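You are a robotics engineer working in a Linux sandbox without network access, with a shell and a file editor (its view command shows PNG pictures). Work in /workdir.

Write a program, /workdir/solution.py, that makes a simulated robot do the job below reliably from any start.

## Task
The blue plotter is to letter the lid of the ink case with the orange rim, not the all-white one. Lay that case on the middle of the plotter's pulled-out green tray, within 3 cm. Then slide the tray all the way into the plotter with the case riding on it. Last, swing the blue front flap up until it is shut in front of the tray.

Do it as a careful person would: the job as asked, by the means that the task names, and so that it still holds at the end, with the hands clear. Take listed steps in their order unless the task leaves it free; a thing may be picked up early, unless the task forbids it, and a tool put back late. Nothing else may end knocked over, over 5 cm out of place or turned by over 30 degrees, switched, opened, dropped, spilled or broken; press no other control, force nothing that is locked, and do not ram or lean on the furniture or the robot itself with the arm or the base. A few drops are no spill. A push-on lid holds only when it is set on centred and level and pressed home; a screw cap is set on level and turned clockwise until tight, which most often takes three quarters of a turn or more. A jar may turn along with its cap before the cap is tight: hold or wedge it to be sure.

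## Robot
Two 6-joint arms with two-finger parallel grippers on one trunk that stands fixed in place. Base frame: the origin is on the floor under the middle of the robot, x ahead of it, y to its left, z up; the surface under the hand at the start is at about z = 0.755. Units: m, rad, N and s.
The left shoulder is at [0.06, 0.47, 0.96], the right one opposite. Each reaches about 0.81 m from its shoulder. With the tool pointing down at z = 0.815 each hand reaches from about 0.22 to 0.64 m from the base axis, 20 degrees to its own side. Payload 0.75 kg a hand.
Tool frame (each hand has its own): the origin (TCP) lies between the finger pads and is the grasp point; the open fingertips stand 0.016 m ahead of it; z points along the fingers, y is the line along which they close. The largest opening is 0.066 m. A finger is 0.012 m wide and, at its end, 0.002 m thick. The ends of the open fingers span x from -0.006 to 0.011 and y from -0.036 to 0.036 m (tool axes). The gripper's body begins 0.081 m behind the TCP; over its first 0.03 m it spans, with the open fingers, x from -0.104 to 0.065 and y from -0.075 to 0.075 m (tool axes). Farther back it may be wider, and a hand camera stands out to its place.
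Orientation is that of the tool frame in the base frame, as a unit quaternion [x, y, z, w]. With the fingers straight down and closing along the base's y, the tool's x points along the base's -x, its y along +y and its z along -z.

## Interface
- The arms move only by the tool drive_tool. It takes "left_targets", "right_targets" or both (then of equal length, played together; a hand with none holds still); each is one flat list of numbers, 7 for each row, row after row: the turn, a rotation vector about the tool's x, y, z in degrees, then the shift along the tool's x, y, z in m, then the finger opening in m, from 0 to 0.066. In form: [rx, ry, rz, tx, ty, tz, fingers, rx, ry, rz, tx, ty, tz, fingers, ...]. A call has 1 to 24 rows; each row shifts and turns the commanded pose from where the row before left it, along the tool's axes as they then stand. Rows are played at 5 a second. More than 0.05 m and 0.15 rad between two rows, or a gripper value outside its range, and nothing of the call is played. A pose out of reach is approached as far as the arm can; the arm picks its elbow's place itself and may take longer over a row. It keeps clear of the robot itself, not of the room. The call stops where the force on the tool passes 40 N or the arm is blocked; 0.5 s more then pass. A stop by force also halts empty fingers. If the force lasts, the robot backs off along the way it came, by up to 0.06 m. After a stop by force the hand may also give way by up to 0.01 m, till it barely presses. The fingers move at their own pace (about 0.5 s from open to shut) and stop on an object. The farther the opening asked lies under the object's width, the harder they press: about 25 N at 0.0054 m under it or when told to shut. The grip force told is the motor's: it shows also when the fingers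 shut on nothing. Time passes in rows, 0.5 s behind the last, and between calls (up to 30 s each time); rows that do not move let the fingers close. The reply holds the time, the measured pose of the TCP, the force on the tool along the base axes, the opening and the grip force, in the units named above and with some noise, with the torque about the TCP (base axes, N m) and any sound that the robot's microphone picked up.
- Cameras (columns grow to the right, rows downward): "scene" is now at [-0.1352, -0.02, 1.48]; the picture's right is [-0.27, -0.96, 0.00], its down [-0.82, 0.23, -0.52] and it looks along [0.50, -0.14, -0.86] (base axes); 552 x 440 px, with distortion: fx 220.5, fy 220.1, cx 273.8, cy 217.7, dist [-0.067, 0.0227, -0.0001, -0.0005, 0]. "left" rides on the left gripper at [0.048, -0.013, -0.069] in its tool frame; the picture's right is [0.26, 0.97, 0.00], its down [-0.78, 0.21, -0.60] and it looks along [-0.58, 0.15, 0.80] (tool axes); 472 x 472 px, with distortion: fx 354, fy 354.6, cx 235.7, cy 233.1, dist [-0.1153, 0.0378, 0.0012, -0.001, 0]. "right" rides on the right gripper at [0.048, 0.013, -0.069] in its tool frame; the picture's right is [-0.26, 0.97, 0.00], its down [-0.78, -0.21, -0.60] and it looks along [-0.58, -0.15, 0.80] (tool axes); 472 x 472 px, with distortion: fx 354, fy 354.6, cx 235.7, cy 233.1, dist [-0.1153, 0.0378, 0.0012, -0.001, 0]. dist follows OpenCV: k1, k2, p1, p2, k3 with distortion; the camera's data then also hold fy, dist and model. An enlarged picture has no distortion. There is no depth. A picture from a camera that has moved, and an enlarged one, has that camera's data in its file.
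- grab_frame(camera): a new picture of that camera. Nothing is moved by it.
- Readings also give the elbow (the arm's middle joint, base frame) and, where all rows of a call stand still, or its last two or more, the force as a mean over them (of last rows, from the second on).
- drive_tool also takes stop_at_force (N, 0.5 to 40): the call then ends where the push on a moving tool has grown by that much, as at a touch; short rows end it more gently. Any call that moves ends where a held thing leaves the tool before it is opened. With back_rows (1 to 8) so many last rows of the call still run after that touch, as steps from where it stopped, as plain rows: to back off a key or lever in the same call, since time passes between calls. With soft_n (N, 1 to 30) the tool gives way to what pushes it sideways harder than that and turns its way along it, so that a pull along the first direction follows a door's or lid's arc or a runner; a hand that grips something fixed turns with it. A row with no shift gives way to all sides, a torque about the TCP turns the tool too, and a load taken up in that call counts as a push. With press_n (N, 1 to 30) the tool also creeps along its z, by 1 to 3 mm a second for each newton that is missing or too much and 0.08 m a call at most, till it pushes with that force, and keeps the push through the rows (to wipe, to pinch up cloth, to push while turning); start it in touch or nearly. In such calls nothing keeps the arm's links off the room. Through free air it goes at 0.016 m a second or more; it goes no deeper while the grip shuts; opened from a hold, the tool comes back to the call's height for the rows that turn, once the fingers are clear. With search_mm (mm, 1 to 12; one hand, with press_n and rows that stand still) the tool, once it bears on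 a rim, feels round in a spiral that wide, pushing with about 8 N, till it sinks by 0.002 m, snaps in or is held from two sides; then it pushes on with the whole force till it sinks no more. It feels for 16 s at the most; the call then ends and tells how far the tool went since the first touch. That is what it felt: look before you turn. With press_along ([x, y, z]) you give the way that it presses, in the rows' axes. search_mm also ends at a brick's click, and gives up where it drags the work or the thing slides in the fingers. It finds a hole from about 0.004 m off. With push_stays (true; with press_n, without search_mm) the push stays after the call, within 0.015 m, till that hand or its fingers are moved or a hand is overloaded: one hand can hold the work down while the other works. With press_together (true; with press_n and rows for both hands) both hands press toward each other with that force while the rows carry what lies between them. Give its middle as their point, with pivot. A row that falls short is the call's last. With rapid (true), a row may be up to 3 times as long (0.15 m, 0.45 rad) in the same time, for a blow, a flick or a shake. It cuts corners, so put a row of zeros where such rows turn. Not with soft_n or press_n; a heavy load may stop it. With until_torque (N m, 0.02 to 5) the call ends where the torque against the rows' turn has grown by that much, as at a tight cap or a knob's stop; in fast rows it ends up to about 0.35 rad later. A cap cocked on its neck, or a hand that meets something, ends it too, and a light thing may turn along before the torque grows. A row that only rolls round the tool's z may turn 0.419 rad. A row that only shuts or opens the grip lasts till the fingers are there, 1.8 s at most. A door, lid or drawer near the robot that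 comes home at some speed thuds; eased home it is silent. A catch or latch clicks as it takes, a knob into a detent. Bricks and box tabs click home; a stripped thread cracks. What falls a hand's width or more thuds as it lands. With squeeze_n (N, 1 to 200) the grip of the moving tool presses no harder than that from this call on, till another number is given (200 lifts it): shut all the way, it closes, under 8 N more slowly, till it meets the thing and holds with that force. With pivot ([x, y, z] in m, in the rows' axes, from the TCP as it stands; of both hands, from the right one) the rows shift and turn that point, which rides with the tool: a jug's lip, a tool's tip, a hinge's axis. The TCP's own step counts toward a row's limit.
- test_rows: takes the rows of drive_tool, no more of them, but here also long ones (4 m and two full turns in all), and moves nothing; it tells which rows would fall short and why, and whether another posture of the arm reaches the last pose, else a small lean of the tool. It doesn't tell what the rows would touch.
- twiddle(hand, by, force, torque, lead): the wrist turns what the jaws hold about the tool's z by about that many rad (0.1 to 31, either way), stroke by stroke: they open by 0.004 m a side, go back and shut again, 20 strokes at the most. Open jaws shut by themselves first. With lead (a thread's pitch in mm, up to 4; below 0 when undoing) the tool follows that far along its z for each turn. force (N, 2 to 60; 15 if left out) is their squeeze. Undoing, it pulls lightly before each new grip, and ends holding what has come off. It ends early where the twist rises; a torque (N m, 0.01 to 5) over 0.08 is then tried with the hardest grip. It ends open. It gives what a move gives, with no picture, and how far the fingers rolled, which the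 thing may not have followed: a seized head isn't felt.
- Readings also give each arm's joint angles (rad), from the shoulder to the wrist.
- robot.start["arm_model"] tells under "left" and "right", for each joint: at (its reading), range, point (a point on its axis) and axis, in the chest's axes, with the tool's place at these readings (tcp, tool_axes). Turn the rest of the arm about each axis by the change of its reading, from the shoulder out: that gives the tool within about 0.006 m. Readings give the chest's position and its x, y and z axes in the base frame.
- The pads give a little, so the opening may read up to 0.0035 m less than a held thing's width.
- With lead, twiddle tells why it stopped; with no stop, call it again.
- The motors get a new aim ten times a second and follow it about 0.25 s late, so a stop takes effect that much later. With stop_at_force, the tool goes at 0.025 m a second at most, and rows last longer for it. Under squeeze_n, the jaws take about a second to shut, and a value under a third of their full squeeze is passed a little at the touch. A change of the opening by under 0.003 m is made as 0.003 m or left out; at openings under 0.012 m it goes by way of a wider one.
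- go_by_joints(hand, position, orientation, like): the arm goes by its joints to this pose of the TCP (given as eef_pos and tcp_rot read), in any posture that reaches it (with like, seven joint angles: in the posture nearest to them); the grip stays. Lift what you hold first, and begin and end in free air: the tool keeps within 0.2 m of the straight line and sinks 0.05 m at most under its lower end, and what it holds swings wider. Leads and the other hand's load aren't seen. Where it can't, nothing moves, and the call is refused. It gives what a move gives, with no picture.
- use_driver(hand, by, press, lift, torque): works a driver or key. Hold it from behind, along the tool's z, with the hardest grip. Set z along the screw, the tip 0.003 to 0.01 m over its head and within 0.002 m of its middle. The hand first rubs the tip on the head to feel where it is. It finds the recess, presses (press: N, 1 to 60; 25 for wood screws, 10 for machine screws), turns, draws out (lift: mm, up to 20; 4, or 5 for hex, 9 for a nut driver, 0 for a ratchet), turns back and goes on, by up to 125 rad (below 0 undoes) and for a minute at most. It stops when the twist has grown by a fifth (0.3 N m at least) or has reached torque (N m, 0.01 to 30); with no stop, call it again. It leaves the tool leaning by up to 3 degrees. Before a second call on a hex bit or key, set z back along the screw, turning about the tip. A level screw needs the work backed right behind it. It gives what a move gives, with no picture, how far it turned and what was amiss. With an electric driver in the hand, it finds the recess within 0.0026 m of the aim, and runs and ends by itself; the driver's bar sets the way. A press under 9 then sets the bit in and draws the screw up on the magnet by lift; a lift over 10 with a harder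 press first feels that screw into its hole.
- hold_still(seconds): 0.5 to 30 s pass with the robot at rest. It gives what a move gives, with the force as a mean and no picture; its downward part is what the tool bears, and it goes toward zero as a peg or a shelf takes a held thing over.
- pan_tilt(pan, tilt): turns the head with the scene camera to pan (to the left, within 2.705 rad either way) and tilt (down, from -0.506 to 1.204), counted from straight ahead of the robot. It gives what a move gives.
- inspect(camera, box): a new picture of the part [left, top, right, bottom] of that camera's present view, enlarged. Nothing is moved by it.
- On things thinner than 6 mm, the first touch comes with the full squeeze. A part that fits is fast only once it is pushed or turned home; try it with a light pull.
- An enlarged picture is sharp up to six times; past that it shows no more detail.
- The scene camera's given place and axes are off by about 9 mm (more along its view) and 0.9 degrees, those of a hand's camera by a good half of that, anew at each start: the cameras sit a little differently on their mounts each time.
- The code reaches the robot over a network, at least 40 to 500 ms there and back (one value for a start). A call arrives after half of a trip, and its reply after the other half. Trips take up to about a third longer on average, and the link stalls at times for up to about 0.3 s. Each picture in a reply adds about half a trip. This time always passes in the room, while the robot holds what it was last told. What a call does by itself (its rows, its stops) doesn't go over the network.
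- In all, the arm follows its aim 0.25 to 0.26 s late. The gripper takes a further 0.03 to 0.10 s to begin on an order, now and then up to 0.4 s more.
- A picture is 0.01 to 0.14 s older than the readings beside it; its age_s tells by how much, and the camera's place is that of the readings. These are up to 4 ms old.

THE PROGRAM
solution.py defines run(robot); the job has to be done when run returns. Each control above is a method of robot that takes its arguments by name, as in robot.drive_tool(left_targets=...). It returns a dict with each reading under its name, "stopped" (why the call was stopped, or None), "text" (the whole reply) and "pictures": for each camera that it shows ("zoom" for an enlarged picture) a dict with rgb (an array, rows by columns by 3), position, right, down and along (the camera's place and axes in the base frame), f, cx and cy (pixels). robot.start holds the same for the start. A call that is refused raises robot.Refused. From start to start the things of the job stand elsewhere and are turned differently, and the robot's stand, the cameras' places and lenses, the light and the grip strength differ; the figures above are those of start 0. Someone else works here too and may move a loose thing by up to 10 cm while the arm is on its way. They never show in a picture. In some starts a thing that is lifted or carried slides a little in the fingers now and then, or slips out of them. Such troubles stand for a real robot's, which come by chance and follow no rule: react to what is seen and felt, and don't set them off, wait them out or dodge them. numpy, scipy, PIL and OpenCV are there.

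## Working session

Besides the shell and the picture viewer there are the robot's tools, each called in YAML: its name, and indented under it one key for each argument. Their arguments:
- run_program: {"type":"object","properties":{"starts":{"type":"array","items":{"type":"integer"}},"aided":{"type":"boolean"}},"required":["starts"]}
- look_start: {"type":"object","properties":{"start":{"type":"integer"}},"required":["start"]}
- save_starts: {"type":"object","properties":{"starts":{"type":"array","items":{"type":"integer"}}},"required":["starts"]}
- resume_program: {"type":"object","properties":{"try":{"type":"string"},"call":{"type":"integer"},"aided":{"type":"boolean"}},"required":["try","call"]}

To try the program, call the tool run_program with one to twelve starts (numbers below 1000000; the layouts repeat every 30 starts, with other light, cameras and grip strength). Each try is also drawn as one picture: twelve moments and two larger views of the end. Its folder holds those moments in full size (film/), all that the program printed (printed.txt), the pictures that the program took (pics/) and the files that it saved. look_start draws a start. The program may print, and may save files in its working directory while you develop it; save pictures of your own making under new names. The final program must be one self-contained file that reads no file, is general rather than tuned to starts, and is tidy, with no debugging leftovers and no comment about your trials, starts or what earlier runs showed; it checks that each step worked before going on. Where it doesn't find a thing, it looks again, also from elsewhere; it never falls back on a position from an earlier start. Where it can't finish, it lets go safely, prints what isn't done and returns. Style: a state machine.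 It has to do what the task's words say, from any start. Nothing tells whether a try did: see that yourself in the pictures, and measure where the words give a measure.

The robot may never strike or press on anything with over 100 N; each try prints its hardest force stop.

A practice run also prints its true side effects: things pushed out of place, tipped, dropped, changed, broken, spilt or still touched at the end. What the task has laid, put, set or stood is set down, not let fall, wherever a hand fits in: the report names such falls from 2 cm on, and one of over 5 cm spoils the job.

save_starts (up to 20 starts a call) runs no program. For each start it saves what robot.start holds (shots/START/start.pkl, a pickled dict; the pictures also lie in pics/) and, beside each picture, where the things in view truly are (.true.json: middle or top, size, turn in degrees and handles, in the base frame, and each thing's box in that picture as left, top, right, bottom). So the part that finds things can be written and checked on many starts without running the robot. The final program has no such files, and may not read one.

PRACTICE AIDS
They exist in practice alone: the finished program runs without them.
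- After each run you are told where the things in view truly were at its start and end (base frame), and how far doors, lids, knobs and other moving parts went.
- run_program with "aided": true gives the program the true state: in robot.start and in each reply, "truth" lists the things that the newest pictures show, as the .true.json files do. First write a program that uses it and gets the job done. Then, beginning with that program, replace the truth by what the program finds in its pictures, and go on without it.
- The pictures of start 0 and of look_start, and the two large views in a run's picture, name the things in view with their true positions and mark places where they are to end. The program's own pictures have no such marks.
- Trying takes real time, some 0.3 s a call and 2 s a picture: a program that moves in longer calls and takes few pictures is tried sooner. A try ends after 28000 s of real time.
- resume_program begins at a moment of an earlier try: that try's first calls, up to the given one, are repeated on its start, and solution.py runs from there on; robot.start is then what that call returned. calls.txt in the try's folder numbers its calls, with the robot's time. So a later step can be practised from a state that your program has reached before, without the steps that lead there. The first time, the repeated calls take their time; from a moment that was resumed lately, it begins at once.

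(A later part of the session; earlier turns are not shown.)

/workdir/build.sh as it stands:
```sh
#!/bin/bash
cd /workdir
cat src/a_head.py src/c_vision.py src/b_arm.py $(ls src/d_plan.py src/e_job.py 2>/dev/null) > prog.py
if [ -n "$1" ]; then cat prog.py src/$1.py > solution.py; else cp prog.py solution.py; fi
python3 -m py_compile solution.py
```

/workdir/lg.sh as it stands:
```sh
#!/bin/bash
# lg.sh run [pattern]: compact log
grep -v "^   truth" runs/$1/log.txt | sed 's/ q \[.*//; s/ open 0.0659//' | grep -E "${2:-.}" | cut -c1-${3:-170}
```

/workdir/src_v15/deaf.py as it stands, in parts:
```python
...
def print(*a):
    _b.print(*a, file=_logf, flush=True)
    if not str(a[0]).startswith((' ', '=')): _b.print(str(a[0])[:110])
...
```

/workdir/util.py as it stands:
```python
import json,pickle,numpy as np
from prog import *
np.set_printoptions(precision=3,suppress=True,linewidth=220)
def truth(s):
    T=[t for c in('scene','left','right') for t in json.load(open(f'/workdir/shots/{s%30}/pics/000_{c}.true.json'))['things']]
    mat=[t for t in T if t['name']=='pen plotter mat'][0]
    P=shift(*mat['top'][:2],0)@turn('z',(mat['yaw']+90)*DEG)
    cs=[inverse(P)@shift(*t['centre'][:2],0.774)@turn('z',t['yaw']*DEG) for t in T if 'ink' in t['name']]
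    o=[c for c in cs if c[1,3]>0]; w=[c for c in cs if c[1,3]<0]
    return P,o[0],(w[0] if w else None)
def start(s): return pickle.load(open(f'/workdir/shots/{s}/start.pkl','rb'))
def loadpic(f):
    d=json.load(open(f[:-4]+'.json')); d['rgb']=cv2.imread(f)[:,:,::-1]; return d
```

run_program:
  starts: [89,90,93,94,95,96,97,98,99,100,102,104]

```text
start 89: the program ran to its end; ended at 103 s after 82 calls; force stops 0; side effects: none; picture: runs/022_start89/film.png
truly, at the start (base frame, m): shut ink case middle [0.59, -0.414, 0.764], turned 135.0 degrees; pen plotter mat top [0.562, -0.612, 0.787], turned -135.0 degrees; pen plotter bed middle [0.56, -0.61, 0.784], slid to 0.135 (shut 0.0, open 0.135); pen plotter flap middle [0.564, -0.614, 0.774], turned to 90.0 degrees (shut 0.0, open 90.0); shut ink case middle [0.308, -0.697, 0.764], turned 135.0 degrees; pen plotter start button middle [0.495, -0.788, 0.895], slid to -0.0 (shut 0.0, open 0.003); pen plotter power button middle [0.46, -0.823, 0.895], slid to -0.0 (shut 0.0, open 0.003)
truly, at the end (base frame, m): pen plotter bed middle [0.656, -0.705, 0.784], slid to 0.0 (shut 0.0, open 0.135); pen plotter flap middle [0.598, -0.648, 0.816], turned to -0.0 degrees (shut 0.0, open 90.0); shut ink case middle [0.308, -0.697, 0.764], turned 135.0 degrees
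truly, parts that move: pen plotter bed slides from 0 (shut) to 135 (open) mm: 135 at the start, -0 to 135 on the way, 0 at the end; pen plotter flap turns from 0 (shut) to 90 (open) degrees: 90 at the start, -0 to 90 on the way, -0 at the end; pen plotter start button slides from 0 (shut) to 3 (open) mm: -0 at the start, -0 to -0 on the way, -0 at the end; pen plotter power button slides from 0 (shut) to 3 (open) mm: -0 at the start, -0 to -0 on the way, -0 at the end; credenza top right drawer slides from 0 (shut) to 315 (open) mm: 0 at the start, 0 to 0 on the way, 0 at the end; credenza top left drawer slides from 0 (shut) to 315 (open) mm: 0 at the start, 0 to 0 on the way, 0 at the end; credenza middle right drawer slides from 0 (shut) to 315 (open) mm: 0 at the start, 0 to 0 on the way, 0 at the end; pen plotter pen holder slides from -40 (shut) to 40 (open) mm: 0 at the start, 0 to 0 on the way, -0 at the end
Done.

start 90: the program ran to its end; ended at 104 s after 84 calls; force stops 0; side effects: none; picture: runs/022_start90/film.png
truly, at the start (base frame, m): shut ink case middle [0.339, 0.067, 0.764], turned 90.0 degrees; pen plotter mat top [0.48, -0.085, 0.787], turned -90.0 degrees; pen plotter bed middle [0.477, -0.085, 0.784], slid to 0.135 (shut 0.0, open 0.135); pen plotter flap middle [0.483, -0.085, 0.774], turned to 90.0 degrees (shut 0.0, open 90.0); pen plotter start button middle [0.557, -0.257, 0.895], slid to -0.0 (shut 0.0, open 0.003); pen plotter power button middle [0.557, -0.307, 0.895], slid to -0.0 (shut 0.0, open 0.003); shut ink case middle [0.29, -0.27, 0.764], turned 180.0 degrees; pen plotter middle [0.615, -0.085, 0.839], turned -90.0 degrees; jar lid middle [0.705, 0.255, 0.934], turned 180.0 degrees; jar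 lid middle [0.635, 0.36, 0.919], turned 180.0 degrees; wired paper posy middle [0.705, 0.255, 0.874], turned -60.0 degrees; credenza top right drawer middle [0.453, -0.084, 0.621], slid to 0.0 (shut 0.0, open 0.315); wired paper posy middle [0.635, 0.36, 0.861], turned -60.0 degrees; wired paper posy middle [0.705, 0.255, 0.841], turned -100.0 degrees; flower jar middle [0.705, 0.255, 0.837], turned 180.0 degrees; wired paper posy middle [0.635, 0.36, 0.832], turned -100.0 degrees
truly, at the end (base frame, m): shut ink case middle [0.61, -0.084, 0.796], turned 30.0 degrees; pen plotter mat top [0.615, -0.085, 0.787], turned -90.0 degrees; pen plotter bed middle [0.612, -0.085, 0.784], slid to 0.0 (shut 0.0, open 0.135); pen plotter flap middle [0.531, -0.085, 0.816], turned to -0.0 degrees (shut 0.0, open 90.0); shut ink case middle [0.29, -0.27, 0.764], turned 180.0 degrees; pen plotter power button middle [0.557, -0.307, 0.895], slid to -0.0 (shut 0.0, open 0.003); pen plotter start button middle [0.557, -0.257, 0.895], slid to -0.0 (shut 0.0, open 0.003)
truly, parts that move: pen plotter bed slides from 0 (shut) to 135 (open) mm: 135 at the start, -0 to 135 on the way, 0 at the end; pen plotter flap turns from 0 (shut) to 90 (open) degrees: 90 at the start, -0 to 90 on the way, -0 at the end; pen plotter start button slides from 0 (shut) to 3 (open) mm: -0 at the start, -0 to -0 on the way, -0 at the end; pen plotter power button slides from 0 (shut) to 3 (open) mm: -0 at the start, -0 to -0 on the way, -0 at the end; credenza top right drawer slides from 0 (shut) to 315 (open) mm: 0 at the start, 0 to 0 on the way, 0 at the end; credenza top left drawer slides from 0 (shut) to 315 (open) mm: 0 at the start, 0 to 0 on the way, 0 at the end; pen plotter carriage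 slides from -170 (shut) to 170 (open) mm: 150 at the start, 150 to 150 on the way, 150 at the end; pen plotter pen holder slides from -40 (shut) to 40 (open) mm: -0 at the start, -0 to -0 on the way, -0 at the end
Done.

start 93: the program ran to its end; ended at 105 s after 85 calls; force stops 0; side effects: none; picture: runs/022_start93/film.png
truly, at the start (base frame, m): shut ink case middle [0.302, -0.399, 0.764], turned 88.0 degrees; pen plotter mat top [0.48, -0.585, 0.787], turned -90.0 degrees; pen plotter bed middle [0.477, -0.585, 0.784], slid to 0.135 (shut 0.0, open 0.135); pen plotter flap middle [0.483, -0.585, 0.774], turned to 90.0 degrees (shut 0.0, open 90.0); craft book middle [0.64, 0.042, 0.9], turned -90.0 degrees; craft book middle [0.64, -0.029, 0.854], turned -90.0 degrees; craft book middle [0.64, -0.054, 0.858], turned -90.0 degrees; craft book middle [0.64, 0.067, 0.896], turned -90.0 degrees; jar lid middle [0.635, -0.14, 0.919], turned 180.0 degrees; craft book middle [0.64, 0.092, 0.892], turned -90.0 degrees; mesh magazine file middle [0.65, -0.028, 0.92], turned -90.0 degrees; wired paper posy middle [0.635, -0.14, 0.861], turned -60.0 degrees; credenza top left drawer middle [0.453, -0.111, 0.621], slid to 0.0 (shut 0.0, open 0.315); wired paper posy middle [0.635, -0.14, 0.832], turned -100.0 degrees; mesh magazine file middle [0.65, 0.068, 0.92], turned -90.0 degrees; flower jar middle [0.635, -0.14, 0.83], turned 180.0 degrees
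truly, at the end (base frame, m): shut ink case middle [0.609, -0.591, 0.796], turned 28.0 degrees; pen plotter mat top [0.615, -0.585, 0.787], turned -90.0 degrees; pen plotter bed middle [0.612, -0.585, 0.784], slid to 0.0 (shut 0.0, open 0.135); pen plotter flap middle [0.531, -0.585, 0.816], turned to -0.0 degrees (shut 0.0, open 90.0); shut ink case middle [0.324, -0.77, 0.764], turned -180.0 degrees; pen plotter start button middle [0.558, -0.757, 0.895], slid to -0.0 (shut 0.0, open 0.003)
truly, parts that move: pen plotter bed slides from 0 (shut) to 135 (open) mm: 135 at the start, -0 to 135 on the way, 0 at the end; pen plotter flap turns from 0 (shut) to 90 (open) degrees: 90 at the start, -0 to 90 on the way, -0 at the end; credenza top left drawer slides from 0 (shut) to 315 (open) mm: 0 at the start, 0 to 0 on the way, 0 at the end; pen plotter start button slides from 0 (shut) to 3 (open) mm: -0 at the start, -0 to -0 on the way, -0 at the end; pen plotter power button slides from 0 (shut) to 3 (open) mm: -0 at the start, -0 to -0 on the way, -0 at the end; credenza top right drawer slides from 0 (shut) to 315 (open) mm: 0 at the start, 0 to 0 on the way, 0 at the end; pen plotter carriage slides from -170 (shut) to 170 (open) mm: 150 at the start, 150 to 150 on the way, 150 at the end; pen plotter pen holder slides from -40 (shut) to 40 (open) mm: 0 at the start, 0 to 0 on the way, 0 at the end
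Done.

start 94: the program ran to its end; ended at 202 s after 138 calls; force stops 1, the hardest at 40 N; side effects: none; picture: runs/022_start94/film.png
truly, at the start (base frame, m): shut ink case middle [0.342, 0.289, 0.764], turned -1.0 degrees; pen plotter mat top [0.53, 0.065, 0.787], turned -90.0 degrees; pen plotter bed middle [0.527, 0.065, 0.784], slid to 0.135 (shut 0.0, open 0.135); pen plotter flap middle [0.533, 0.065, 0.774], turned to 90.0 degrees (shut 0.0, open 90.0); shut ink case middle [0.332, -0.12, 0.764], turned 180.0 degrees; pen plotter start button middle [0.607, -0.107, 0.895], slid to -0.0 (shut 0.0, open 0.003); pen plotter power button middle [0.607, -0.157, 0.895], slid to -0.0 (shut 0.0, open 0.003); jar lid middle [0.685, 0.51, 0.919], turned 180.0 degrees; jar lid middle [0.755, 0.405, 0.934], turned 180.0 degrees; wired paper posy middle [0.685, 0.51, 0.861], turned -60.0 degrees; wired paper posy middle [0.755, 0.405, 0.874], turned -60.0 degrees; wired paper posy middle [0.685, 0.51, 0.832], turned -100.0 degrees; pen plotter pen holder middle [0.665, -0.085, 0.815], slid to 0.0 (shut -0.04, open 0.04); flower jar middle [0.685, 0.51, 0.83], turned 180.0 degrees; pen plotter pen middle [0.665, -0.085, 0.81], slid to -0.0 (shut 0.0, open 0.006); wired paper posy middle [0.755, 0.405, 0.841], turned -100.0 degrees
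truly, at the end (base frame, m): shut ink case middle [0.66, 0.064, 0.796], turned 166.0 degrees; pen plotter mat top [0.665, 0.065, 0.787], turned -90.0 degrees; pen plotter bed middle [0.662, 0.065, 0.784], slid to 0.0 (shut 0.0, open 0.135); pen plotter flap middle [0.581, 0.065, 0.816], turned to -0.0 degrees (shut 0.0, open 90.0); shut ink case middle [0.332, -0.12, 0.764], turned 180.0 degrees
truly, parts that move: pen plotter bed slides from 0 (shut) to 135 (open) mm: 135 at the start, -0 to 135 on the way, 0 at the end; pen plotter flap turns from 0 (shut) to 90 (open) degrees: 90 at the start, -0 to 90 on the way, -0 at the end; pen plotter start button slides from 0 (shut) to 3 (open) mm: -0 at the start, -0 to -0 on the way, -0 at the end; pen plotter power button slides from 0 (shut) to 3 (open) mm: -0 at the start, -0 to -0 on the way, -0 at the end; pen plotter pen holder slides from -40 (shut) to 40 (open) mm: 0 at the start, 0 to 0 on the way, 0 at the end; pen plotter pen slides from 0 (shut) to 6 (open) mm: -0 at the start, -0 to -0 on the way, -0 at the end; credenza top right drawer slides from 0 (shut) to 315 (open) mm: 0 at the start, 0 to 0 on the way, 0 at the end; credenza top left drawer slides from 0 (shut) to 315 (open) mm: 0 at the start, 0 to 0 on the way, 0 at the end
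Done.

start 95: the program ran to its end; ended at 135 s after 114 calls; force stops 0; side effects: none; picture: runs/022_start95/film.png
truly, at the start (base frame, m): shut ink case middle [0.582, 0.168, 0.764], turned 135.0 degrees; pen plotter mat top [0.562, -0.117, 0.787], turned -135.0 degrees; pen plotter bed middle [0.56, -0.115, 0.784], slid to 0.135 (shut 0.0, open 0.135); pen plotter flap middle [0.564, -0.119, 0.774], turned to 90.0 degrees (shut 0.0, open 90.0); pen plotter power button middle [0.46, -0.328, 0.895], slid to -0.0 (shut 0.0, open 0.003); pen plotter start button middle [0.495, -0.293, 0.895], slid to -0.0 (shut 0.0, open 0.003); shut ink case middle [0.299, -0.115, 0.764], turned 135.0 degrees; pen plotter middle [0.658, -0.212, 0.839], turned -135.0 degrees
truly, at the end (base frame, m): shut ink case middle [0.659, -0.208, 0.796], turned 163.0 degrees; pen plotter mat top [0.658, -0.212, 0.787], turned -135.0 degrees; pen plotter bed middle [0.656, -0.21, 0.784], slid to 0.0 (shut 0.0, open 0.135); pen plotter flap middle [0.598, -0.153, 0.816], turned to -0.0 degrees (shut 0.0, open 90.0); pen plotter power button middle [0.46, -0.328, 0.895], slid to -0.0 (shut 0.0, open 0.003); pen plotter start button middle [0.495, -0.293, 0.895], slid to -0.0 (shut 0.0, open 0.003); pen plotter carriage middle [0.552, -0.318, 0.839], slid to 0.15 (shut -0.17, open 0.17); shut ink case middle [0.299, -0.115, 0.764], turned 135.0 degrees; pen plotter pen holder middle [0.552, -0.318, 0.815], slid to -0.0 (shut -0.04, open 0.04)
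truly, parts that move: pen plotter bed slides from 0 (shut) to 135 (open) mm: 135 at the start, -0 to 135 on the way, 0 at the end; pen plotter flap turns from 0 (shut) to 90 (open) degrees: 90 at the start, -0 to 90 on the way, -0 at the end; pen plotter power button slides from 0 (shut) to 3 (open) mm: -0 at the start, -0 to -0 on the way, -0 at the end; pen plotter start button slides from 0 (shut) to 3 (open) mm: -0 at the start, -0 to -0 on the way, -0 at the end; credenza top right drawer slides from 0 (shut) to 315 (open) mm: 0 at the start, 0 to 0 on the way, 0 at the end; credenza top left drawer slides from 0 (shut) to 315 (open) mm: 0 at the start, 0 to 0 on the way, 0 at the end; credenza middle right drawer slides from 0 (shut) to 315 (open) mm: 0 at the start, 0 to 0 on the way, 0 at the end; credenza middle left drawer slides from 0 (shut) to 315 (open) mm: 0 at the start, 0 to 0 on the way, 0 at the end
Done.

start 96: the program ran to its end; ended at 157 s after 120 calls; force stops 0; side effects: none; picture: runs/022_start96/film.png
truly, at the start (base frame, m): shut ink case middle [0.602, 0.163, 0.764], turned 133.0 degrees; pen plotter mat top [0.562, -0.117, 0.787], turned -135.0 degrees; pen plotter bed middle [0.56, -0.115, 0.784], slid to 0.135 (shut 0.0, open 0.135); pen plotter flap middle [0.564, -0.119, 0.774], turned to 90.0 degrees (shut 0.0, open 90.0); pen plotter power button middle [0.46, -0.328, 0.895], slid to -0.0 (shut 0.0, open 0.003); pen plotter start button middle [0.495, -0.293, 0.895], slid to -0.0 (shut 0.0, open 0.003); shut ink case middle [0.321, -0.137, 0.764], turned 135.0 degrees; pen plotter middle [0.658, -0.212, 0.839], turned -135.0 degrees
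truly, at the end (base frame, m): shut ink case middle [0.655, -0.21, 0.796], turned -16.0 degrees; pen plotter mat top [0.658, -0.212, 0.787], turned -135.0 degrees; pen plotter bed middle [0.656, -0.21, 0.784], slid to 0.0 (shut 0.0, open 0.135); pen plotter flap middle [0.598, -0.153, 0.816], turned to -0.0 degrees (shut 0.0, open 90.0); pen plotter power button middle [0.46, -0.328, 0.895], slid to -0.0 (shut 0.0, open 0.003); pen plotter start button middle [0.495, -0.293, 0.895], slid to -0.0 (shut 0.0, open 0.003); shut ink case middle [0.321, -0.137, 0.764], turned 135.0 degrees; pen plotter carriage middle [0.552, -0.318, 0.839], slid to 0.15 (shut -0.17, open 0.17); pen plotter pen holder middle [0.552, -0.318, 0.815], slid to -0.0001 (shut -0.04, open 0.04); pen plotter pen middle [0.552, -0.318, 0.81], slid to -0.0 (shut 0.0, open 0.006)
truly, parts that move: pen plotter bed slides from 0 (shut) to 135 (open) mm: 135 at the start, -0 to 135 on the way, 0 at the end; pen plotter flap turns from 0 (shut) to 90 (open) degrees: 90 at the start, -0 to 90 on the way, -0 at the end; pen plotter power button slides from 0 (shut) to 3 (open) mm: -0 at the start, -0 to -0 on the way, -0 at the end; pen plotter start button slides from 0 (shut) to 3 (open) mm: -0 at the start, -0 to -0 on the way, -0 at the end; credenza top left drawer slides from 0 (shut) to 315 (open) mm: 0 at the start, 0 to 0 on the way, 0 at the end; credenza top right drawer slides from 0 (shut) to 315 (open) mm: 0 at the start, 0 to 0 on the way, 0 at the end; pen plotter carriage slides from -170 (shut) to 170 (open) mm: 150 at the start, 150 to 150 on the way, 150 at the end; pen plotter pen holder slides from -40 (shut) to 40 (open) mm: 0 at the start, -0.1 to 0 on the way, -0.1 at the end
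Done.

start 97: the program ran to its end; ended at 120 s after 88 calls; force stops 0; side effects: none; picture: runs/022_start97/film.png
truly, at the start (base frame, m): shut ink case middle [0.404, 0.264, 0.764], turned -90.0 degrees; pen plotter mat top [0.53, 0.065, 0.787], turned -90.0 degrees; pen plotter bed middle [0.527, 0.065, 0.784], slid to 0.135 (shut 0.0, open 0.135); pen plotter flap middle [0.533, 0.065, 0.774], turned to 90.0 degrees (shut 0.0, open 90.0); shut ink case middle [0.317, -0.12, 0.764], turned 180.0 degrees; pen plotter start button middle [0.607, -0.107, 0.895], slid to -0.0 (shut 0.0, open 0.003); pen plotter power button middle [0.607, -0.157, 0.895], slid to -0.0 (shut 0.0, open 0.003); pen plotter middle [0.665, 0.065, 0.839], turned -90.0 degrees
truly, at the end (base frame, m): shut ink case middle [0.661, 0.064, 0.796], turned -30.0 degrees; pen plotter mat top [0.665, 0.065, 0.787], turned -90.0 degrees; pen plotter bed middle [0.662, 0.065, 0.784], slid to 0.0 (shut 0.0, open 0.135); pen plotter flap middle [0.581, 0.065, 0.816], turned to -0.0 degrees (shut 0.0, open 90.0); shut ink case middle [0.317, -0.12, 0.764], turned 180.0 degrees
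truly, parts that move: pen plotter bed slides from 0 (shut) to 135 (open) mm: 135 at the start, -0 to 135 on the way, 0 at the end; pen plotter flap turns from 0 (shut) to 90 (open) degrees: 90 at the start, -0 to 90 on the way, -0 at the end; pen plotter start button slides from 0 (shut) to 3 (open) mm: -0 at the start, -0 to -0 on the way, -0 at the end; pen plotter power button slides from 0 (shut) to 3 (open) mm: -0 at the start, -0 to -0 on the way, -0 at the end; pen plotter pen slides from 0 (shut) to 6 (open) mm: -0 at the start, -0 to -0 on the way, -0 at the end; credenza top right drawer slides from 0 (shut) to 315 (open) mm: 0 at the start, 0 to 0 on the way, 0 at the end; credenza top left drawer slides from 0 (shut) to 315 (open) mm: 0 at the start, 0 to 0 on the way, 0 at the end; credenza middle right drawer slides from 0 (shut) to 315 (open) mm: 0 at the start, 0 to 0 on the way, 0 at the end
Done.

start 98: the program ran to its end; ended at 106 s after 81 calls; force stops 0; side effects: none; picture: runs/022_start98/film.png
truly, at the start (base frame, m): shut ink case middle [0.36, 0.071, 0.764], turned 180.0 degrees; pen plotter mat top [0.48, -0.085, 0.787], turned -90.0 degrees; pen plotter bed middle [0.477, -0.085, 0.784], slid to 0.135 (shut 0.0, open 0.135); pen plotter flap middle [0.483, -0.085, 0.774], turned to 90.0 degrees (shut 0.0, open 90.0); pen plotter start button middle [0.557, -0.257, 0.895], slid to -0.0 (shut 0.0, open 0.003); pen plotter power button middle [0.557, -0.307, 0.895], slid to -0.0 (shut 0.0, open 0.003); shut ink case middle [0.36, -0.329, 0.764], turned 180.0 degrees; pen plotter middle [0.615, -0.085, 0.839], turned -90.0 degrees; jar lid middle [0.635, 0.36, 0.919], turned 180.0 degrees; jar lid middle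 [0.705, 0.255, 0.934], turned 180.0 degrees; wired paper posy middle [0.635, 0.36, 0.861], turned -60.0 degrees; wired paper posy middle [0.705, 0.255, 0.874], turned -60.0 degrees; wired paper posy middle [0.635, 0.36, 0.832], turned -100.0 degrees; wired paper posy middle [0.705, 0.255, 0.841], turned -100.0 degrees; flower jar middle [0.635, 0.36, 0.83], turned 180.0 degrees; flower jar middle [0.705, 0.255, 0.837], turned 180.0 degrees
truly, at the end (base frame, m): shut ink case middle [0.615, -0.094, 0.796], turned 177.0 degrees; pen plotter mat top [0.615, -0.085, 0.787], turned -90.0 degrees; pen plotter bed middle [0.612, -0.085, 0.784], slid to 0.0 (shut 0.0, open 0.135); pen plotter flap middle [0.531, -0.085, 0.816], turned to -0.0 degrees (shut 0.0, open 90.0); shut ink case middle [0.36, -0.329, 0.764], turned 180.0 degrees
truly, parts that move: pen plotter bed slides from 0 (shut) to 135 (open) mm: 135 at the start, -0 to 135 on the way, 0 at the end; pen plotter flap turns from 0 (shut) to 90 (open) degrees: 90 at the start, -0 to 90 on the way, -0 at the end; pen plotter start button slides from 0 (shut) to 3 (open) mm: -0 at the start, -0 to -0 on the way, -0 at the end; pen plotter power button slides from 0 (shut) to 3 (open) mm: -0 at the start, -0 to -0 on the way, -0 at the end; credenza top right drawer slides from 0 (shut) to 315 (open) mm: 0 at the start, 0 to 0 on the way, 0 at the end; credenza top left drawer slides from 0 (shut) to 315 (open) mm: 0 at the start, 0 to 0 on the way, 0 at the end; pen plotter carriage slides from -170 (shut) to 170 (open) mm: 150 at the start, 150 to 150 on the way, 150 at the end; pen plotter pen holder slides from -40 (shut) to 40 (open) mm: -0 at the start, -0 to -0 on the way, 0 at the end
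Done.

start 99: the program ran to its end; ended at 186 s after 136 calls; force stops 0; side effects: none; picture: runs/022_start99/film.png
truly, at the start (base frame, m): shut ink case middle [0.589, 0.197, 0.764], turned -45.0 degrees; pen plotter mat top [0.562, -0.117, 0.787], turned -135.0 degrees; pen plotter bed middle [0.56, -0.115, 0.784], slid to 0.135 (shut 0.0, open 0.135); pen plotter flap middle [0.564, -0.119, 0.774], turned to 90.0 degrees (shut 0.0, open 90.0); pen plotter power button middle [0.46, -0.328, 0.895], slid to -0.0 (shut 0.0, open 0.003); pen plotter start button middle [0.495, -0.293, 0.895], slid to -0.0 (shut 0.0, open 0.003); shut ink case middle [0.299, -0.115, 0.764], turned 135.0 degrees; pen plotter middle [0.658, -0.212, 0.839], turned -135.0 degrees
truly, at the end (base frame, m): shut ink case middle [0.658, -0.208, 0.796], turned 164.0 degrees; pen plotter mat top [0.658, -0.212, 0.787], turned -135.0 degrees; pen plotter bed middle [0.656, -0.21, 0.784], slid to 0.0 (shut 0.0, open 0.135); pen plotter flap middle [0.598, -0.153, 0.816], turned to -0.0 degrees (shut 0.0, open 90.0); pen plotter power button middle [0.46, -0.328, 0.895], slid to -0.0 (shut 0.0, open 0.003); pen plotter start button middle [0.495, -0.293, 0.895], slid to -0.0 (shut 0.0, open 0.003); pen plotter carriage middle [0.552, -0.318, 0.839], slid to 0.15 (shut -0.17, open 0.17); shut ink case middle [0.299, -0.115, 0.764], turned 135.0 degrees; pen plotter pen holder middle [0.552, -0.318, 0.815], slid to -0.0001 (shut -0.04, open 0.04); pen plotter pen middle [0.552, -0.318, 0.81], slid to -0.0 (shut 0.0, open 0.006)
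truly, parts that move: pen plotter bed slides from 0 (shut) to 135 (open) mm: 135 at the start, -0 to 135 on the way, 0 at the end; pen plotter flap turns from 0 (shut) to 90 (open) degrees: 90 at the start, -0 to 90 on the way, -0 at the end; pen plotter power button slides from 0 (shut) to 3 (open) mm: -0 at the start, -0 to -0 on the way, -0 at the end; pen plotter start button slides from 0 (shut) to 3 (open) mm: -0 at the start, -0 to -0 on the way, -0 at the end; credenza top right drawer slides from 0 (shut) to 315 (open) mm: 0 at the start, 0 to 0 on the way, 0 at the end; pen plotter carriage slides from -170 (shut) to 170 (open) mm: 150 at the start, 150 to 150 on the way, 150 at the end; credenza top left drawer slides from 0 (shut) to 315 (open) mm: 0 at the start, 0 to 0 on the way, 0 at the end; credenza middle left drawer slides from 0 (shut) to 315 (open) mm: 0 at the start, 0 to 0 on the way, 0 at the end
GRASP: the case is not where it was
Done.

start 100: the program ran to its end; ended at 123 s after 86 calls; force stops 0; side effects: none; picture: runs/022_start100/film.png
truly, at the start (base frame, m): shut ink case middle [0.619, -0.354, 0.764], turned 44.0 degrees; pen plotter mat top [0.633, -0.612, 0.787], turned -135.0 degrees; pen plotter bed middle [0.631, -0.61, 0.784], slid to 0.135 (shut 0.0, open 0.135); pen plotter flap middle [0.635, -0.614, 0.774], turned to 90.0 degrees (shut 0.0, open 90.0); shut ink case middle [0.375, -0.699, 0.764], turned 135.0 degrees
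truly, at the end (base frame, m): pen plotter mat top [0.728, -0.707, 0.787], turned -135.0 degrees; pen plotter bed middle [0.726, -0.705, 0.784], slid to 0.0001 (shut 0.0, open 0.135); pen plotter flap middle [0.669, -0.648, 0.816], turned to -0.0 degrees (shut 0.0, open 90.0); shut ink case middle [0.375, -0.699, 0.764], turned 135.0 degrees
truly, parts that move: pen plotter bed slides from 0 (shut) to 135 (open) mm: 135 at the start, -0 to 135 on the way, 0.1 at the end; pen plotter flap turns from 0 (shut) to 90 (open) degrees: 90 at the start, -0 to 90 on the way, -0 at the end; pen plotter start button slides from 0 (shut) to 3 (open) mm: -0 at the start, -0 to -0 on the way, -0 at the end; pen plotter power button slides from 0 (shut) to 3 (open) mm: -0 at the start, -0 to -0 on the way, -0 at the end; pen plotter pen holder slides from -40 (shut) to 40 (open) mm: 0 at the start, 0 to 0 on the way, 0 at the end; pen plotter pen slides from 0 (shut) to 6 (open) mm: -0 at the start, -0 to -0 on the way, -0 at the end; credenza top right drawer slides from 0 (shut) to 315 (open) mm: 0 at the start, 0 to 0 on the way, 0 at the end; credenza middle right drawer slides from 0 (shut) to 315 (open) mm: 0 at the start, 0 to 0 on the way, 0 at the end
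Done.

start 102: the program ran to its end; ended at 107 s after 83 calls; force stops 0; side effects: none; picture: runs/022_start102/film.png
truly, at the start (base frame, m): shut ink case middle [0.425, 0.169, 0.764], turned 2.0 degrees; pen plotter mat top [0.53, -0.035, 0.787], turned -90.0 degrees; pen plotter bed middle [0.527, -0.035, 0.784], slid to 0.135 (shut 0.0, open 0.135); pen plotter flap middle [0.533, -0.035, 0.774], turned to 90.0 degrees (shut 0.0, open 90.0); shut ink case middle [0.45, -0.22, 0.764], turned -180.0 degrees; pen plotter start button middle [0.607, -0.207, 0.895], slid to -0.0 (shut 0.0, open 0.003); pen plotter power button middle [0.607, -0.257, 0.895], slid to -0.0 (shut 0.0, open 0.003); pen plotter middle [0.665, -0.035, 0.839], turned -90.0 degrees; credenza top right drawer middle [0.503, -0.034, 0.621], slid to 0.0 (shut 0.0, open 0.315)
truly, at the end (base frame, m): shut ink case middle [0.664, -0.033, 0.796], turned -30.0 degrees; pen plotter mat top [0.665, -0.035, 0.787], turned -90.0 degrees; pen plotter bed middle [0.662, -0.035, 0.784], slid to 0.0 (shut 0.0, open 0.135); pen plotter flap middle [0.581, -0.035, 0.816], turned to -0.0 degrees (shut 0.0, open 90.0); shut ink case middle [0.45, -0.22, 0.764], turned -180.0 degrees
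truly, parts that move: pen plotter bed slides from 0 (shut) to 135 (open) mm: 135 at the start, -0 to 135 on the way, 0 at the end; pen plotter flap turns from 0 (shut) to 90 (open) degrees: 90 at the start, -0 to 90 on the way, -0 at the end; pen plotter start button slides from 0 (shut) to 3 (open) mm: -0 at the start, -0 to -0 on the way, -0 at the end; pen plotter power button slides from 0 (shut) to 3 (open) mm: -0 at the start, -0 to -0 on the way, -0 at the end; credenza top right drawer slides from 0 (shut) to 315 (open) mm: 0 at the start, 0 to 0 on the way, 0 at the end; pen plotter carriage slides from -170 (shut) to 170 (open) mm: 150 at the start, 150 to 150 on the way, 150 at the end; pen plotter pen holder slides from -40 (shut) to 40 (open) mm: 0 at the start, 0 to 0 on the way, -0 at the end; pen plotter pen slides from 0 (shut) to 6 (open) mm: -0 at the start, -0 to -0 on the way, -0 at the end
Done.

start 104: the program ran to its end; ended at 117 s after 85 calls; force stops 0; side effects: none; picture: runs/022_start104/film.png
truly, at the start (base frame, m): shut ink case middle [0.392, 0.23, 0.764], turned -180.0 degrees; pen plotter mat top [0.48, 0.015, 0.787], turned -90.0 degrees; pen plotter bed middle [0.477, 0.015, 0.784], slid to 0.135 (shut 0.0, open 0.135); pen plotter flap middle [0.483, 0.015, 0.774], turned to 90.0 degrees (shut 0.0, open 90.0); pen plotter start button middle [0.557, -0.157, 0.895], slid to -0.0 (shut 0.0, open 0.003); shut ink case middle [0.392, -0.17, 0.764], turned -180.0 degrees; pen plotter power button middle [0.557, -0.207, 0.895], slid to -0.0 (shut 0.0, open 0.003); pen plotter middle [0.615, 0.015, 0.839], turned -90.0 degrees
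truly, at the end (base frame, m): shut ink case middle [0.61, 0.013, 0.796], turned 165.0 degrees; pen plotter mat top [0.615, 0.015, 0.787], turned -90.0 degrees; pen plotter bed middle [0.612, 0.015, 0.784], slid to 0.0 (shut 0.0, open 0.135); pen plotter flap middle [0.531, 0.015, 0.816], turned to -0.0 degrees (shut 0.0, open 90.0); shut ink case middle [0.392, -0.17, 0.764], turned -180.0 degrees; pen plotter power button middle [0.557, -0.207, 0.895], slid to -0.0 (shut 0.0, open 0.003)
truly, parts that move: pen plotter bed slides from 0 (shut) to 135 (open) mm: 135 at the start, -0 to 135 on the way, 0 at the end; pen plotter flap turns from 0 (shut) to 90 (open) degrees: 90 at the start, -0 to 90 on the way, -0 at the end; pen plotter start button slides from 0 (shut) to 3 (open) mm: -0 at the start, -0 to -0 on the way, -0 at the end; pen plotter power button slides from 0 (shut) to 3 (open) mm: -0 at the start, -0 to -0 on the way, -0 at the end; credenza top right drawer slides from 0 (shut) to 315 (open) mm: 0 at the start, 0 to 0 on the way, 0 at the end; credenza top left drawer slides from 0 (shut) to 315 (open) mm: 0 at the start, 0 to 0 on the way, 0 at the end
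Done.
```

```bash
cd /workdir && for s in 89 90 93 94 95 96 97 98 99 100 102 104; do echo -n "$s: "; grep -A90 "== check_case" runs/022_start$s/log.txt | grep -E "find_orange|orange_middle|== pull" | sed 's/find_orange_case ->//; s/\[0...s\]//; s/\[0..s\]//' | cut -c1-50 | tr '\n' '|'; echo; done; ./lg.sh 022_start94 "^==|plan_next|orange_mid|BIGERR|^[A-Z]|STOP|pressed|in hand" 150 | head -60
```

```text
89:    (0.0003 -0.0028 0.8038) h-1.0 s0.8 |  orange_middle -> [ 0.0008 -0.0027] |
90:    (-0.0036 0.0011 0.8048) h30.5 s1.6 |  orange_middle -> [-0.0101  0.001 ] |
93:    (-0.0045 -0.0062 0.8042) h27.9 s1.1 |  orange_middle -> [-0.0044 -0.0043] |
94:    (-0.0027 0.0032 0.8040) h-29.2 s1.8 |  orange_middle -> [-0.0061 -0.0531] |== pull_tray  (call 56, t 86.8)|   (0.0042 -0.0598 0.8044) h-28.5 s1.5 |   (0.0045 -0.0600 0.8038) h-28.5 s1.4 |   (0.0072 -0.0619 0.8057) h-30.1 s1.2 |   (0.0079 -0.0603 0.8062) h150.0 s0.2 |   (0.0078 -0.0596 0.8065) h150.0 s0.1 |   (0.0074 -0.0575 0.8212) h149.7 s0.9 |   (0.0008 0.0011 0.8176) h165.1 s0.2 |   (-0.0029 -0.0011 0.8044) h-13.6 s1.6 |  orange_middle -> [-0.0065  0.0003] |
95:    (0.0002 0.0053 0.8047) h28.3 s1.1 |  orange_middle -> [-0.0001  0.0062] |
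96:    (-0.0027 0.0003 0.8058) h29.0 s1.5 |  orange_middle -> [-0.0014  0.0015] |
97:    (-0.0029 -0.0008 0.8046) h-30.1 s1.2 |  orange_middle -> [-0.0088 -0.0003] |
98:    (0.0011 -0.0089 0.8044) h-2.7 s1.0 |  orange_middle -> [ 0.0014 -0.0092] |
99:    (-0.0016 0.0042 0.8047) h29.4 s1.0 |  orange_middle -> [-0.0012  0.0051] |
100:    (-0.0018 0.0044 0.8047) h32.4 s0.9 |  orange_middle -> [-0.0066  0.0044] |
102:    (0.0007 0.0004 0.8054) h-29.7 s1.1 |  orange_middle -> [0.0013 0.0009] |
104:    (-0.0041 -0.0021 0.8045) h-15.2 s0.9 |  orange_middle -> [-0.006  -0.0017] |
== find_plotter  (call 0, t 0.0)
== find_case  (call 5, t 7.5)
== approach  (call 7, t 7.5)
  plan_next_move -> Transfer left cost 0.66 tilt 18 roll 0 goal (0.0000 0.0000 0.8060) h-30.0 s0.0 [0.1s]
== survey  (call 7, t 7.5)
== grasp  (call 13, t 22.4)
== carry  (call 18, t 29.2)
== check_hold  (call 19, t 30.4)
  in hand vs plan [ 1.3942  0.4443  0.7194 -0.3708 -0.2235 -0.4187]
== check_hold  (call 23, t 41.2)
  in hand vs plan [ 2.2978  0.412  -2.4124  0.0602  5.4542 -0.195 ]
== set_down  (call 24, t 41.2)
  pressed 0.0014587638693149777 tip [-0.0039  0.002   0.7946] F [ 10.2 -10.1  -2.6] clicked False
== check_case  (call 29, t 48.4)
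== survey  (call 29, t 48.4)
== push_tray  (call 31, t 50.9)
== sight_white_case  (call 31, t 50.9)
== feel_table  (call 34, t 58.2)
  pressed 0.008062799314231917 tip [-0.1007 -0.002   0.7672] F [-6.1  8.  12.5] clicked False
  pressed 0.012646512558569745 tip [ 0.0612 -0.0098  0.7904] F [-29.2  21.    5.9] clicked False
== check_tray  (call 54, t 85.3)
  orange_middle -> [-0.0061 -0.0531] [0.0s]
== pull_tray  (call 56, t 86.8)
  pressed 0.007490722786825742 tip [-0.0552  0.0042  0.7965] F [ 17.7 -11.6  -9.4] clicked False
== check_case  (call 67, t 103.9)
== survey  (call 67, t 103.9)
== approach  (call 69, t 106.0)
  plan_next_move -> Transfer left cost 0.25 tilt 33 roll 0 goal (0.0000 0.0000 0.8060) h-15.0 s0.0 [0.0s]
== grasp  (call 71, t 109.7)
== carry  (call 76, t 116.0)
== check_hold  (call 77, t 117.2)
  in hand vs plan [-2.8602  0.4104 -1.0012 -0.0419  0.2504 -0.3379]
== check_hold  (call 80, t 120.6)
  in hand vs plan [-2.7974  0.3959 -1.0457  0.0931  0.2307 -0.3377]
== set_down  (call 81, t 120.6)
  pressed 0.006835604796201593 tip [ 0.0033 -0.0025  0.7986] F [-11.  11.   7.] clicked False
== check_case  (call 87, t 128.6)
== survey  (call 87, t 128.6)
== push_tray  (call 89, t 131.4)
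== feel_table  (call 90, t 135.9)
  pressed 0.008746778976225323 tip [-0.1017 -0.0018  0.7679] F [-8.1  9.2 16.8] clicked False
  pressed 0.011656554123952279 tip [ 0.0622 -0.009   0.7879] F [-26.9  19.5   6. ] clicked False
== check_tray  (call 109, t 162.0)
  orange_middle -> [-0.0065  0.0003] [0.0s]
== lift_flap  (call 111, t 163.7)
== feel_table  (call 112, t 166.3)
  pressed 0.007194703578300529 tip [-0.0616  0.0797  0.7642] F [-14.8  17.3  16.7] clicked False
  pressed 0.007173326391147376 tip [-0.0322  0.0774  0.7635] F [-22.3  13.3   9.5] clicked False
== latch_flap  (call 131, t 187.9)
   STOP stopped in row 1 (left hand): the force on the tool passed its limit at 40 N (the readings are from after the stop); the commanded pose is now
  pressed 0.00832510160864837 tip [0.0459 0.0757 0.8422] F [-1.1  1.1 -0.1] clicked True
Done.
```

```bash
cd /workdir && grep -A22 "== latch_flap" runs/022_start94/log.txt | sed 's/ q \[.*//; s/ open.*//' | cut -c1-200; cat runs/022_*/log.txt | grep -c BIGERR;  cat runs/022_*/log.txt | grep -B1 BIGERR | grep follow | sed 's/ F .*//' | cut -c1-120
```

```text
== latch_flap  (call 131, t 187.9)
  #132 t191.2 l follow n11 cont tool (0.0263 0.0781 0.8534) err [-2.  -1.9 -0.9] F [-14.9  11.8   4. ]
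  #133 t192.4 l follow n2 cont tool (0.0309 0.0771 0.8528) err [-2.2 -2.9 -1.9] F [-17.9  14.1   3.3]
  #134 t193.4 l follow n1 cont tool (0.0316 0.0766 0.8522) err [-4.5 -3.4 -2.5] F [-19.9  13.7   3.5]
  #135 t194.3 l follow n1 cont tool (0.0318 0.0757 0.8506) err [-7.3 -4.3 -4.1] F [-22.2  12.4   3.8]
   SOUND heard: click
   STOP stopped in row 1 (left hand): the force on the tool passed its limit at 40 N (the readings are from after the stop); the commanded pose is now the measured one
  #136 t195.5 l follow n1 cont tool (0.0338 0.0758 0.8511) err [-8.3 -4.2 -3.6] F [-1.1  1.1 -0.1]
  pressed 0.00832510160864837 tip [0.0459 0.0757 0.8422] F [-1.1  1.1 -0.1] clicked True
  #137 t197.8 l follow n8 cont tool (-0.0723 0.0793 0.8624) err [-0.  -0.7  3.7] F [ 10.4 -12.2  -6.3]
  #138 t202.2 l follow n18 free tool (-0.2965 0.3567 0.9978) err [-0.7 -1.2  0.1] F [10.5 -4.8  5.2]
Done.
2
  #11 t16.2 l follow n10 free tool (-0.1741 0.0211 0.9255) err [ -2.4   1.1 -12.1]
  #10 t15.7 l follow n28 free tool (-0.1604 -0.0207 0.9203) err [ -2.    4.2 -14. ]
```

```bash
cd /workdir && python3 - <<'E'
import glob,re,numpy as np
v=[]
for f in sorted(glob.glob('runs/01[6-9]_*/log.txt')+glob.glob('runs/02*/log.txt')):
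    L=open(f).read().split('\n')
    for i,l in enumerate(L):
        if l.startswith('== feel_table'):
            for m in L[i:i+25]:
                g=re.search(r'correct by \[(.*?)\]',m)
                if g: v.append(float(g.group(1).split()[2])); break
v=np.array(v); print(len(v),np.percentile(v,[0,2,10,50,90,98,100]))
E
grep -A200 "== check_case" runs/017_start80/log.txt | grep -E "find_orange|==" | head -5; grep -h "shut ink case" runs/017_start80/*.txt | head -3 | cut -c1-300; ls runs/017_start80
```

```text
113 [-9.8   -8.756 -6.36  -0.8    1.6    3.276  3.6  ]
== check_case  (call 60, t 96.5)
== survey  (call 60, t 96.5)
  find_orange_case -> (0.0027 0.0011 0.8034) h30.0 s0.3 [0.1s]
== push_tray  (call 62, t 98.4)
== sight_white_case  (call 62, t 98.4)
calls.txt
film
film.png
log.txt
pics
printed.txt
solution.py
trail.txt
```

```bash
cd /workdir && sed -i '/^HANDS = /d' src/a_head.py && echo 'HANDS=("left","right")' >> util.py && ./build.sh && wc -l solution.py && grep -nE "open\(|import |print\(|\b(start [0-9]+|trial|run [0-9]|debug|TODO|truth|pickle)\b" solution.py; grep -nE "^\s*#" solution.py | cut -c1-120; awk 'length>110' solution.py | wc -l; tail -5 solution.py; rm -rf src_v16; cp -r src src_v16; cp solution.py final_v16.py; md5sum solution.py
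```

```text
1665 solution.py
8:import enum
9:import itertools
10:from collections import Counter, namedtuple
12:import cv2
13:import numpy as np
14:from scipy.ndimage import map_coordinates
15:from scipy.optimize import least_squares, minimize
16:from scipy.spatial.transform import Rotation
391:        error = minimize(lambda trial: -contrast(trial, image, 1.5 * sigma).mean(), error,
1228:                print("%s: %s" % (state.name, setback))
1234:        print("Not done: %s." % "; ".join(self.STEPS[self.steps_done:])
1241:            print("While getting clear: %s" % setback)
21:# The plotter and the ink cases (m).
35:# The arms. The joint that never moves is left out of all joint vectors.
50:# ---------------------------------------------------------------- poses
130:# ---------------------------------------------------------------- kinematics
207:# ---------------------------------------------------------------- the surroundings
217:    # The wall, and the credenza's back part on either side of the plotter, where things stand.
281:# ---------------------------------------------------------------- pictures
357:# ---------------------------------------------------------------- seeing the fingers
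409:# ---------------------------------------------------------------- seeing the plotter
500:# ---------------------------------------------------------------- seeing the cases
626:# ---------------------------------------------------------------- one arm
643:        # How far each joint trails its command when its angle grows and when it shrinks.
654:    # Readings and true poses.
692:    # Planning.
759:    # Moving.
876:    # Looking.
894:# ---------------------------------------------------------------- planning
896:# The tool's poses in the first two are given in the frame of the case. A stroke is the row of poses
897:# from the last look before the case is touched.
902:# From the grasp: where the hand looks from afar, where it looks from near, and the grasp itself.
906:# The hand's bearings and tilts for two kinds of look.
1163:# ---------------------------------------------------------------- the job
1200:        # A fit that fails on a degenerate picture counts as a setback too.
1204:        # For each state: its method, and the state that follows a setback in it.
1243:    # Shared moves and looks.
1423:    # The states.
1652:        # The joints' friction counts toward the force stop, so a stiff catch needs a brisker push.
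0
        return State.DONE


def run(robot):
    Job(robot).run()
a0e2206db35739f5720110deb1305256  solution.py
```

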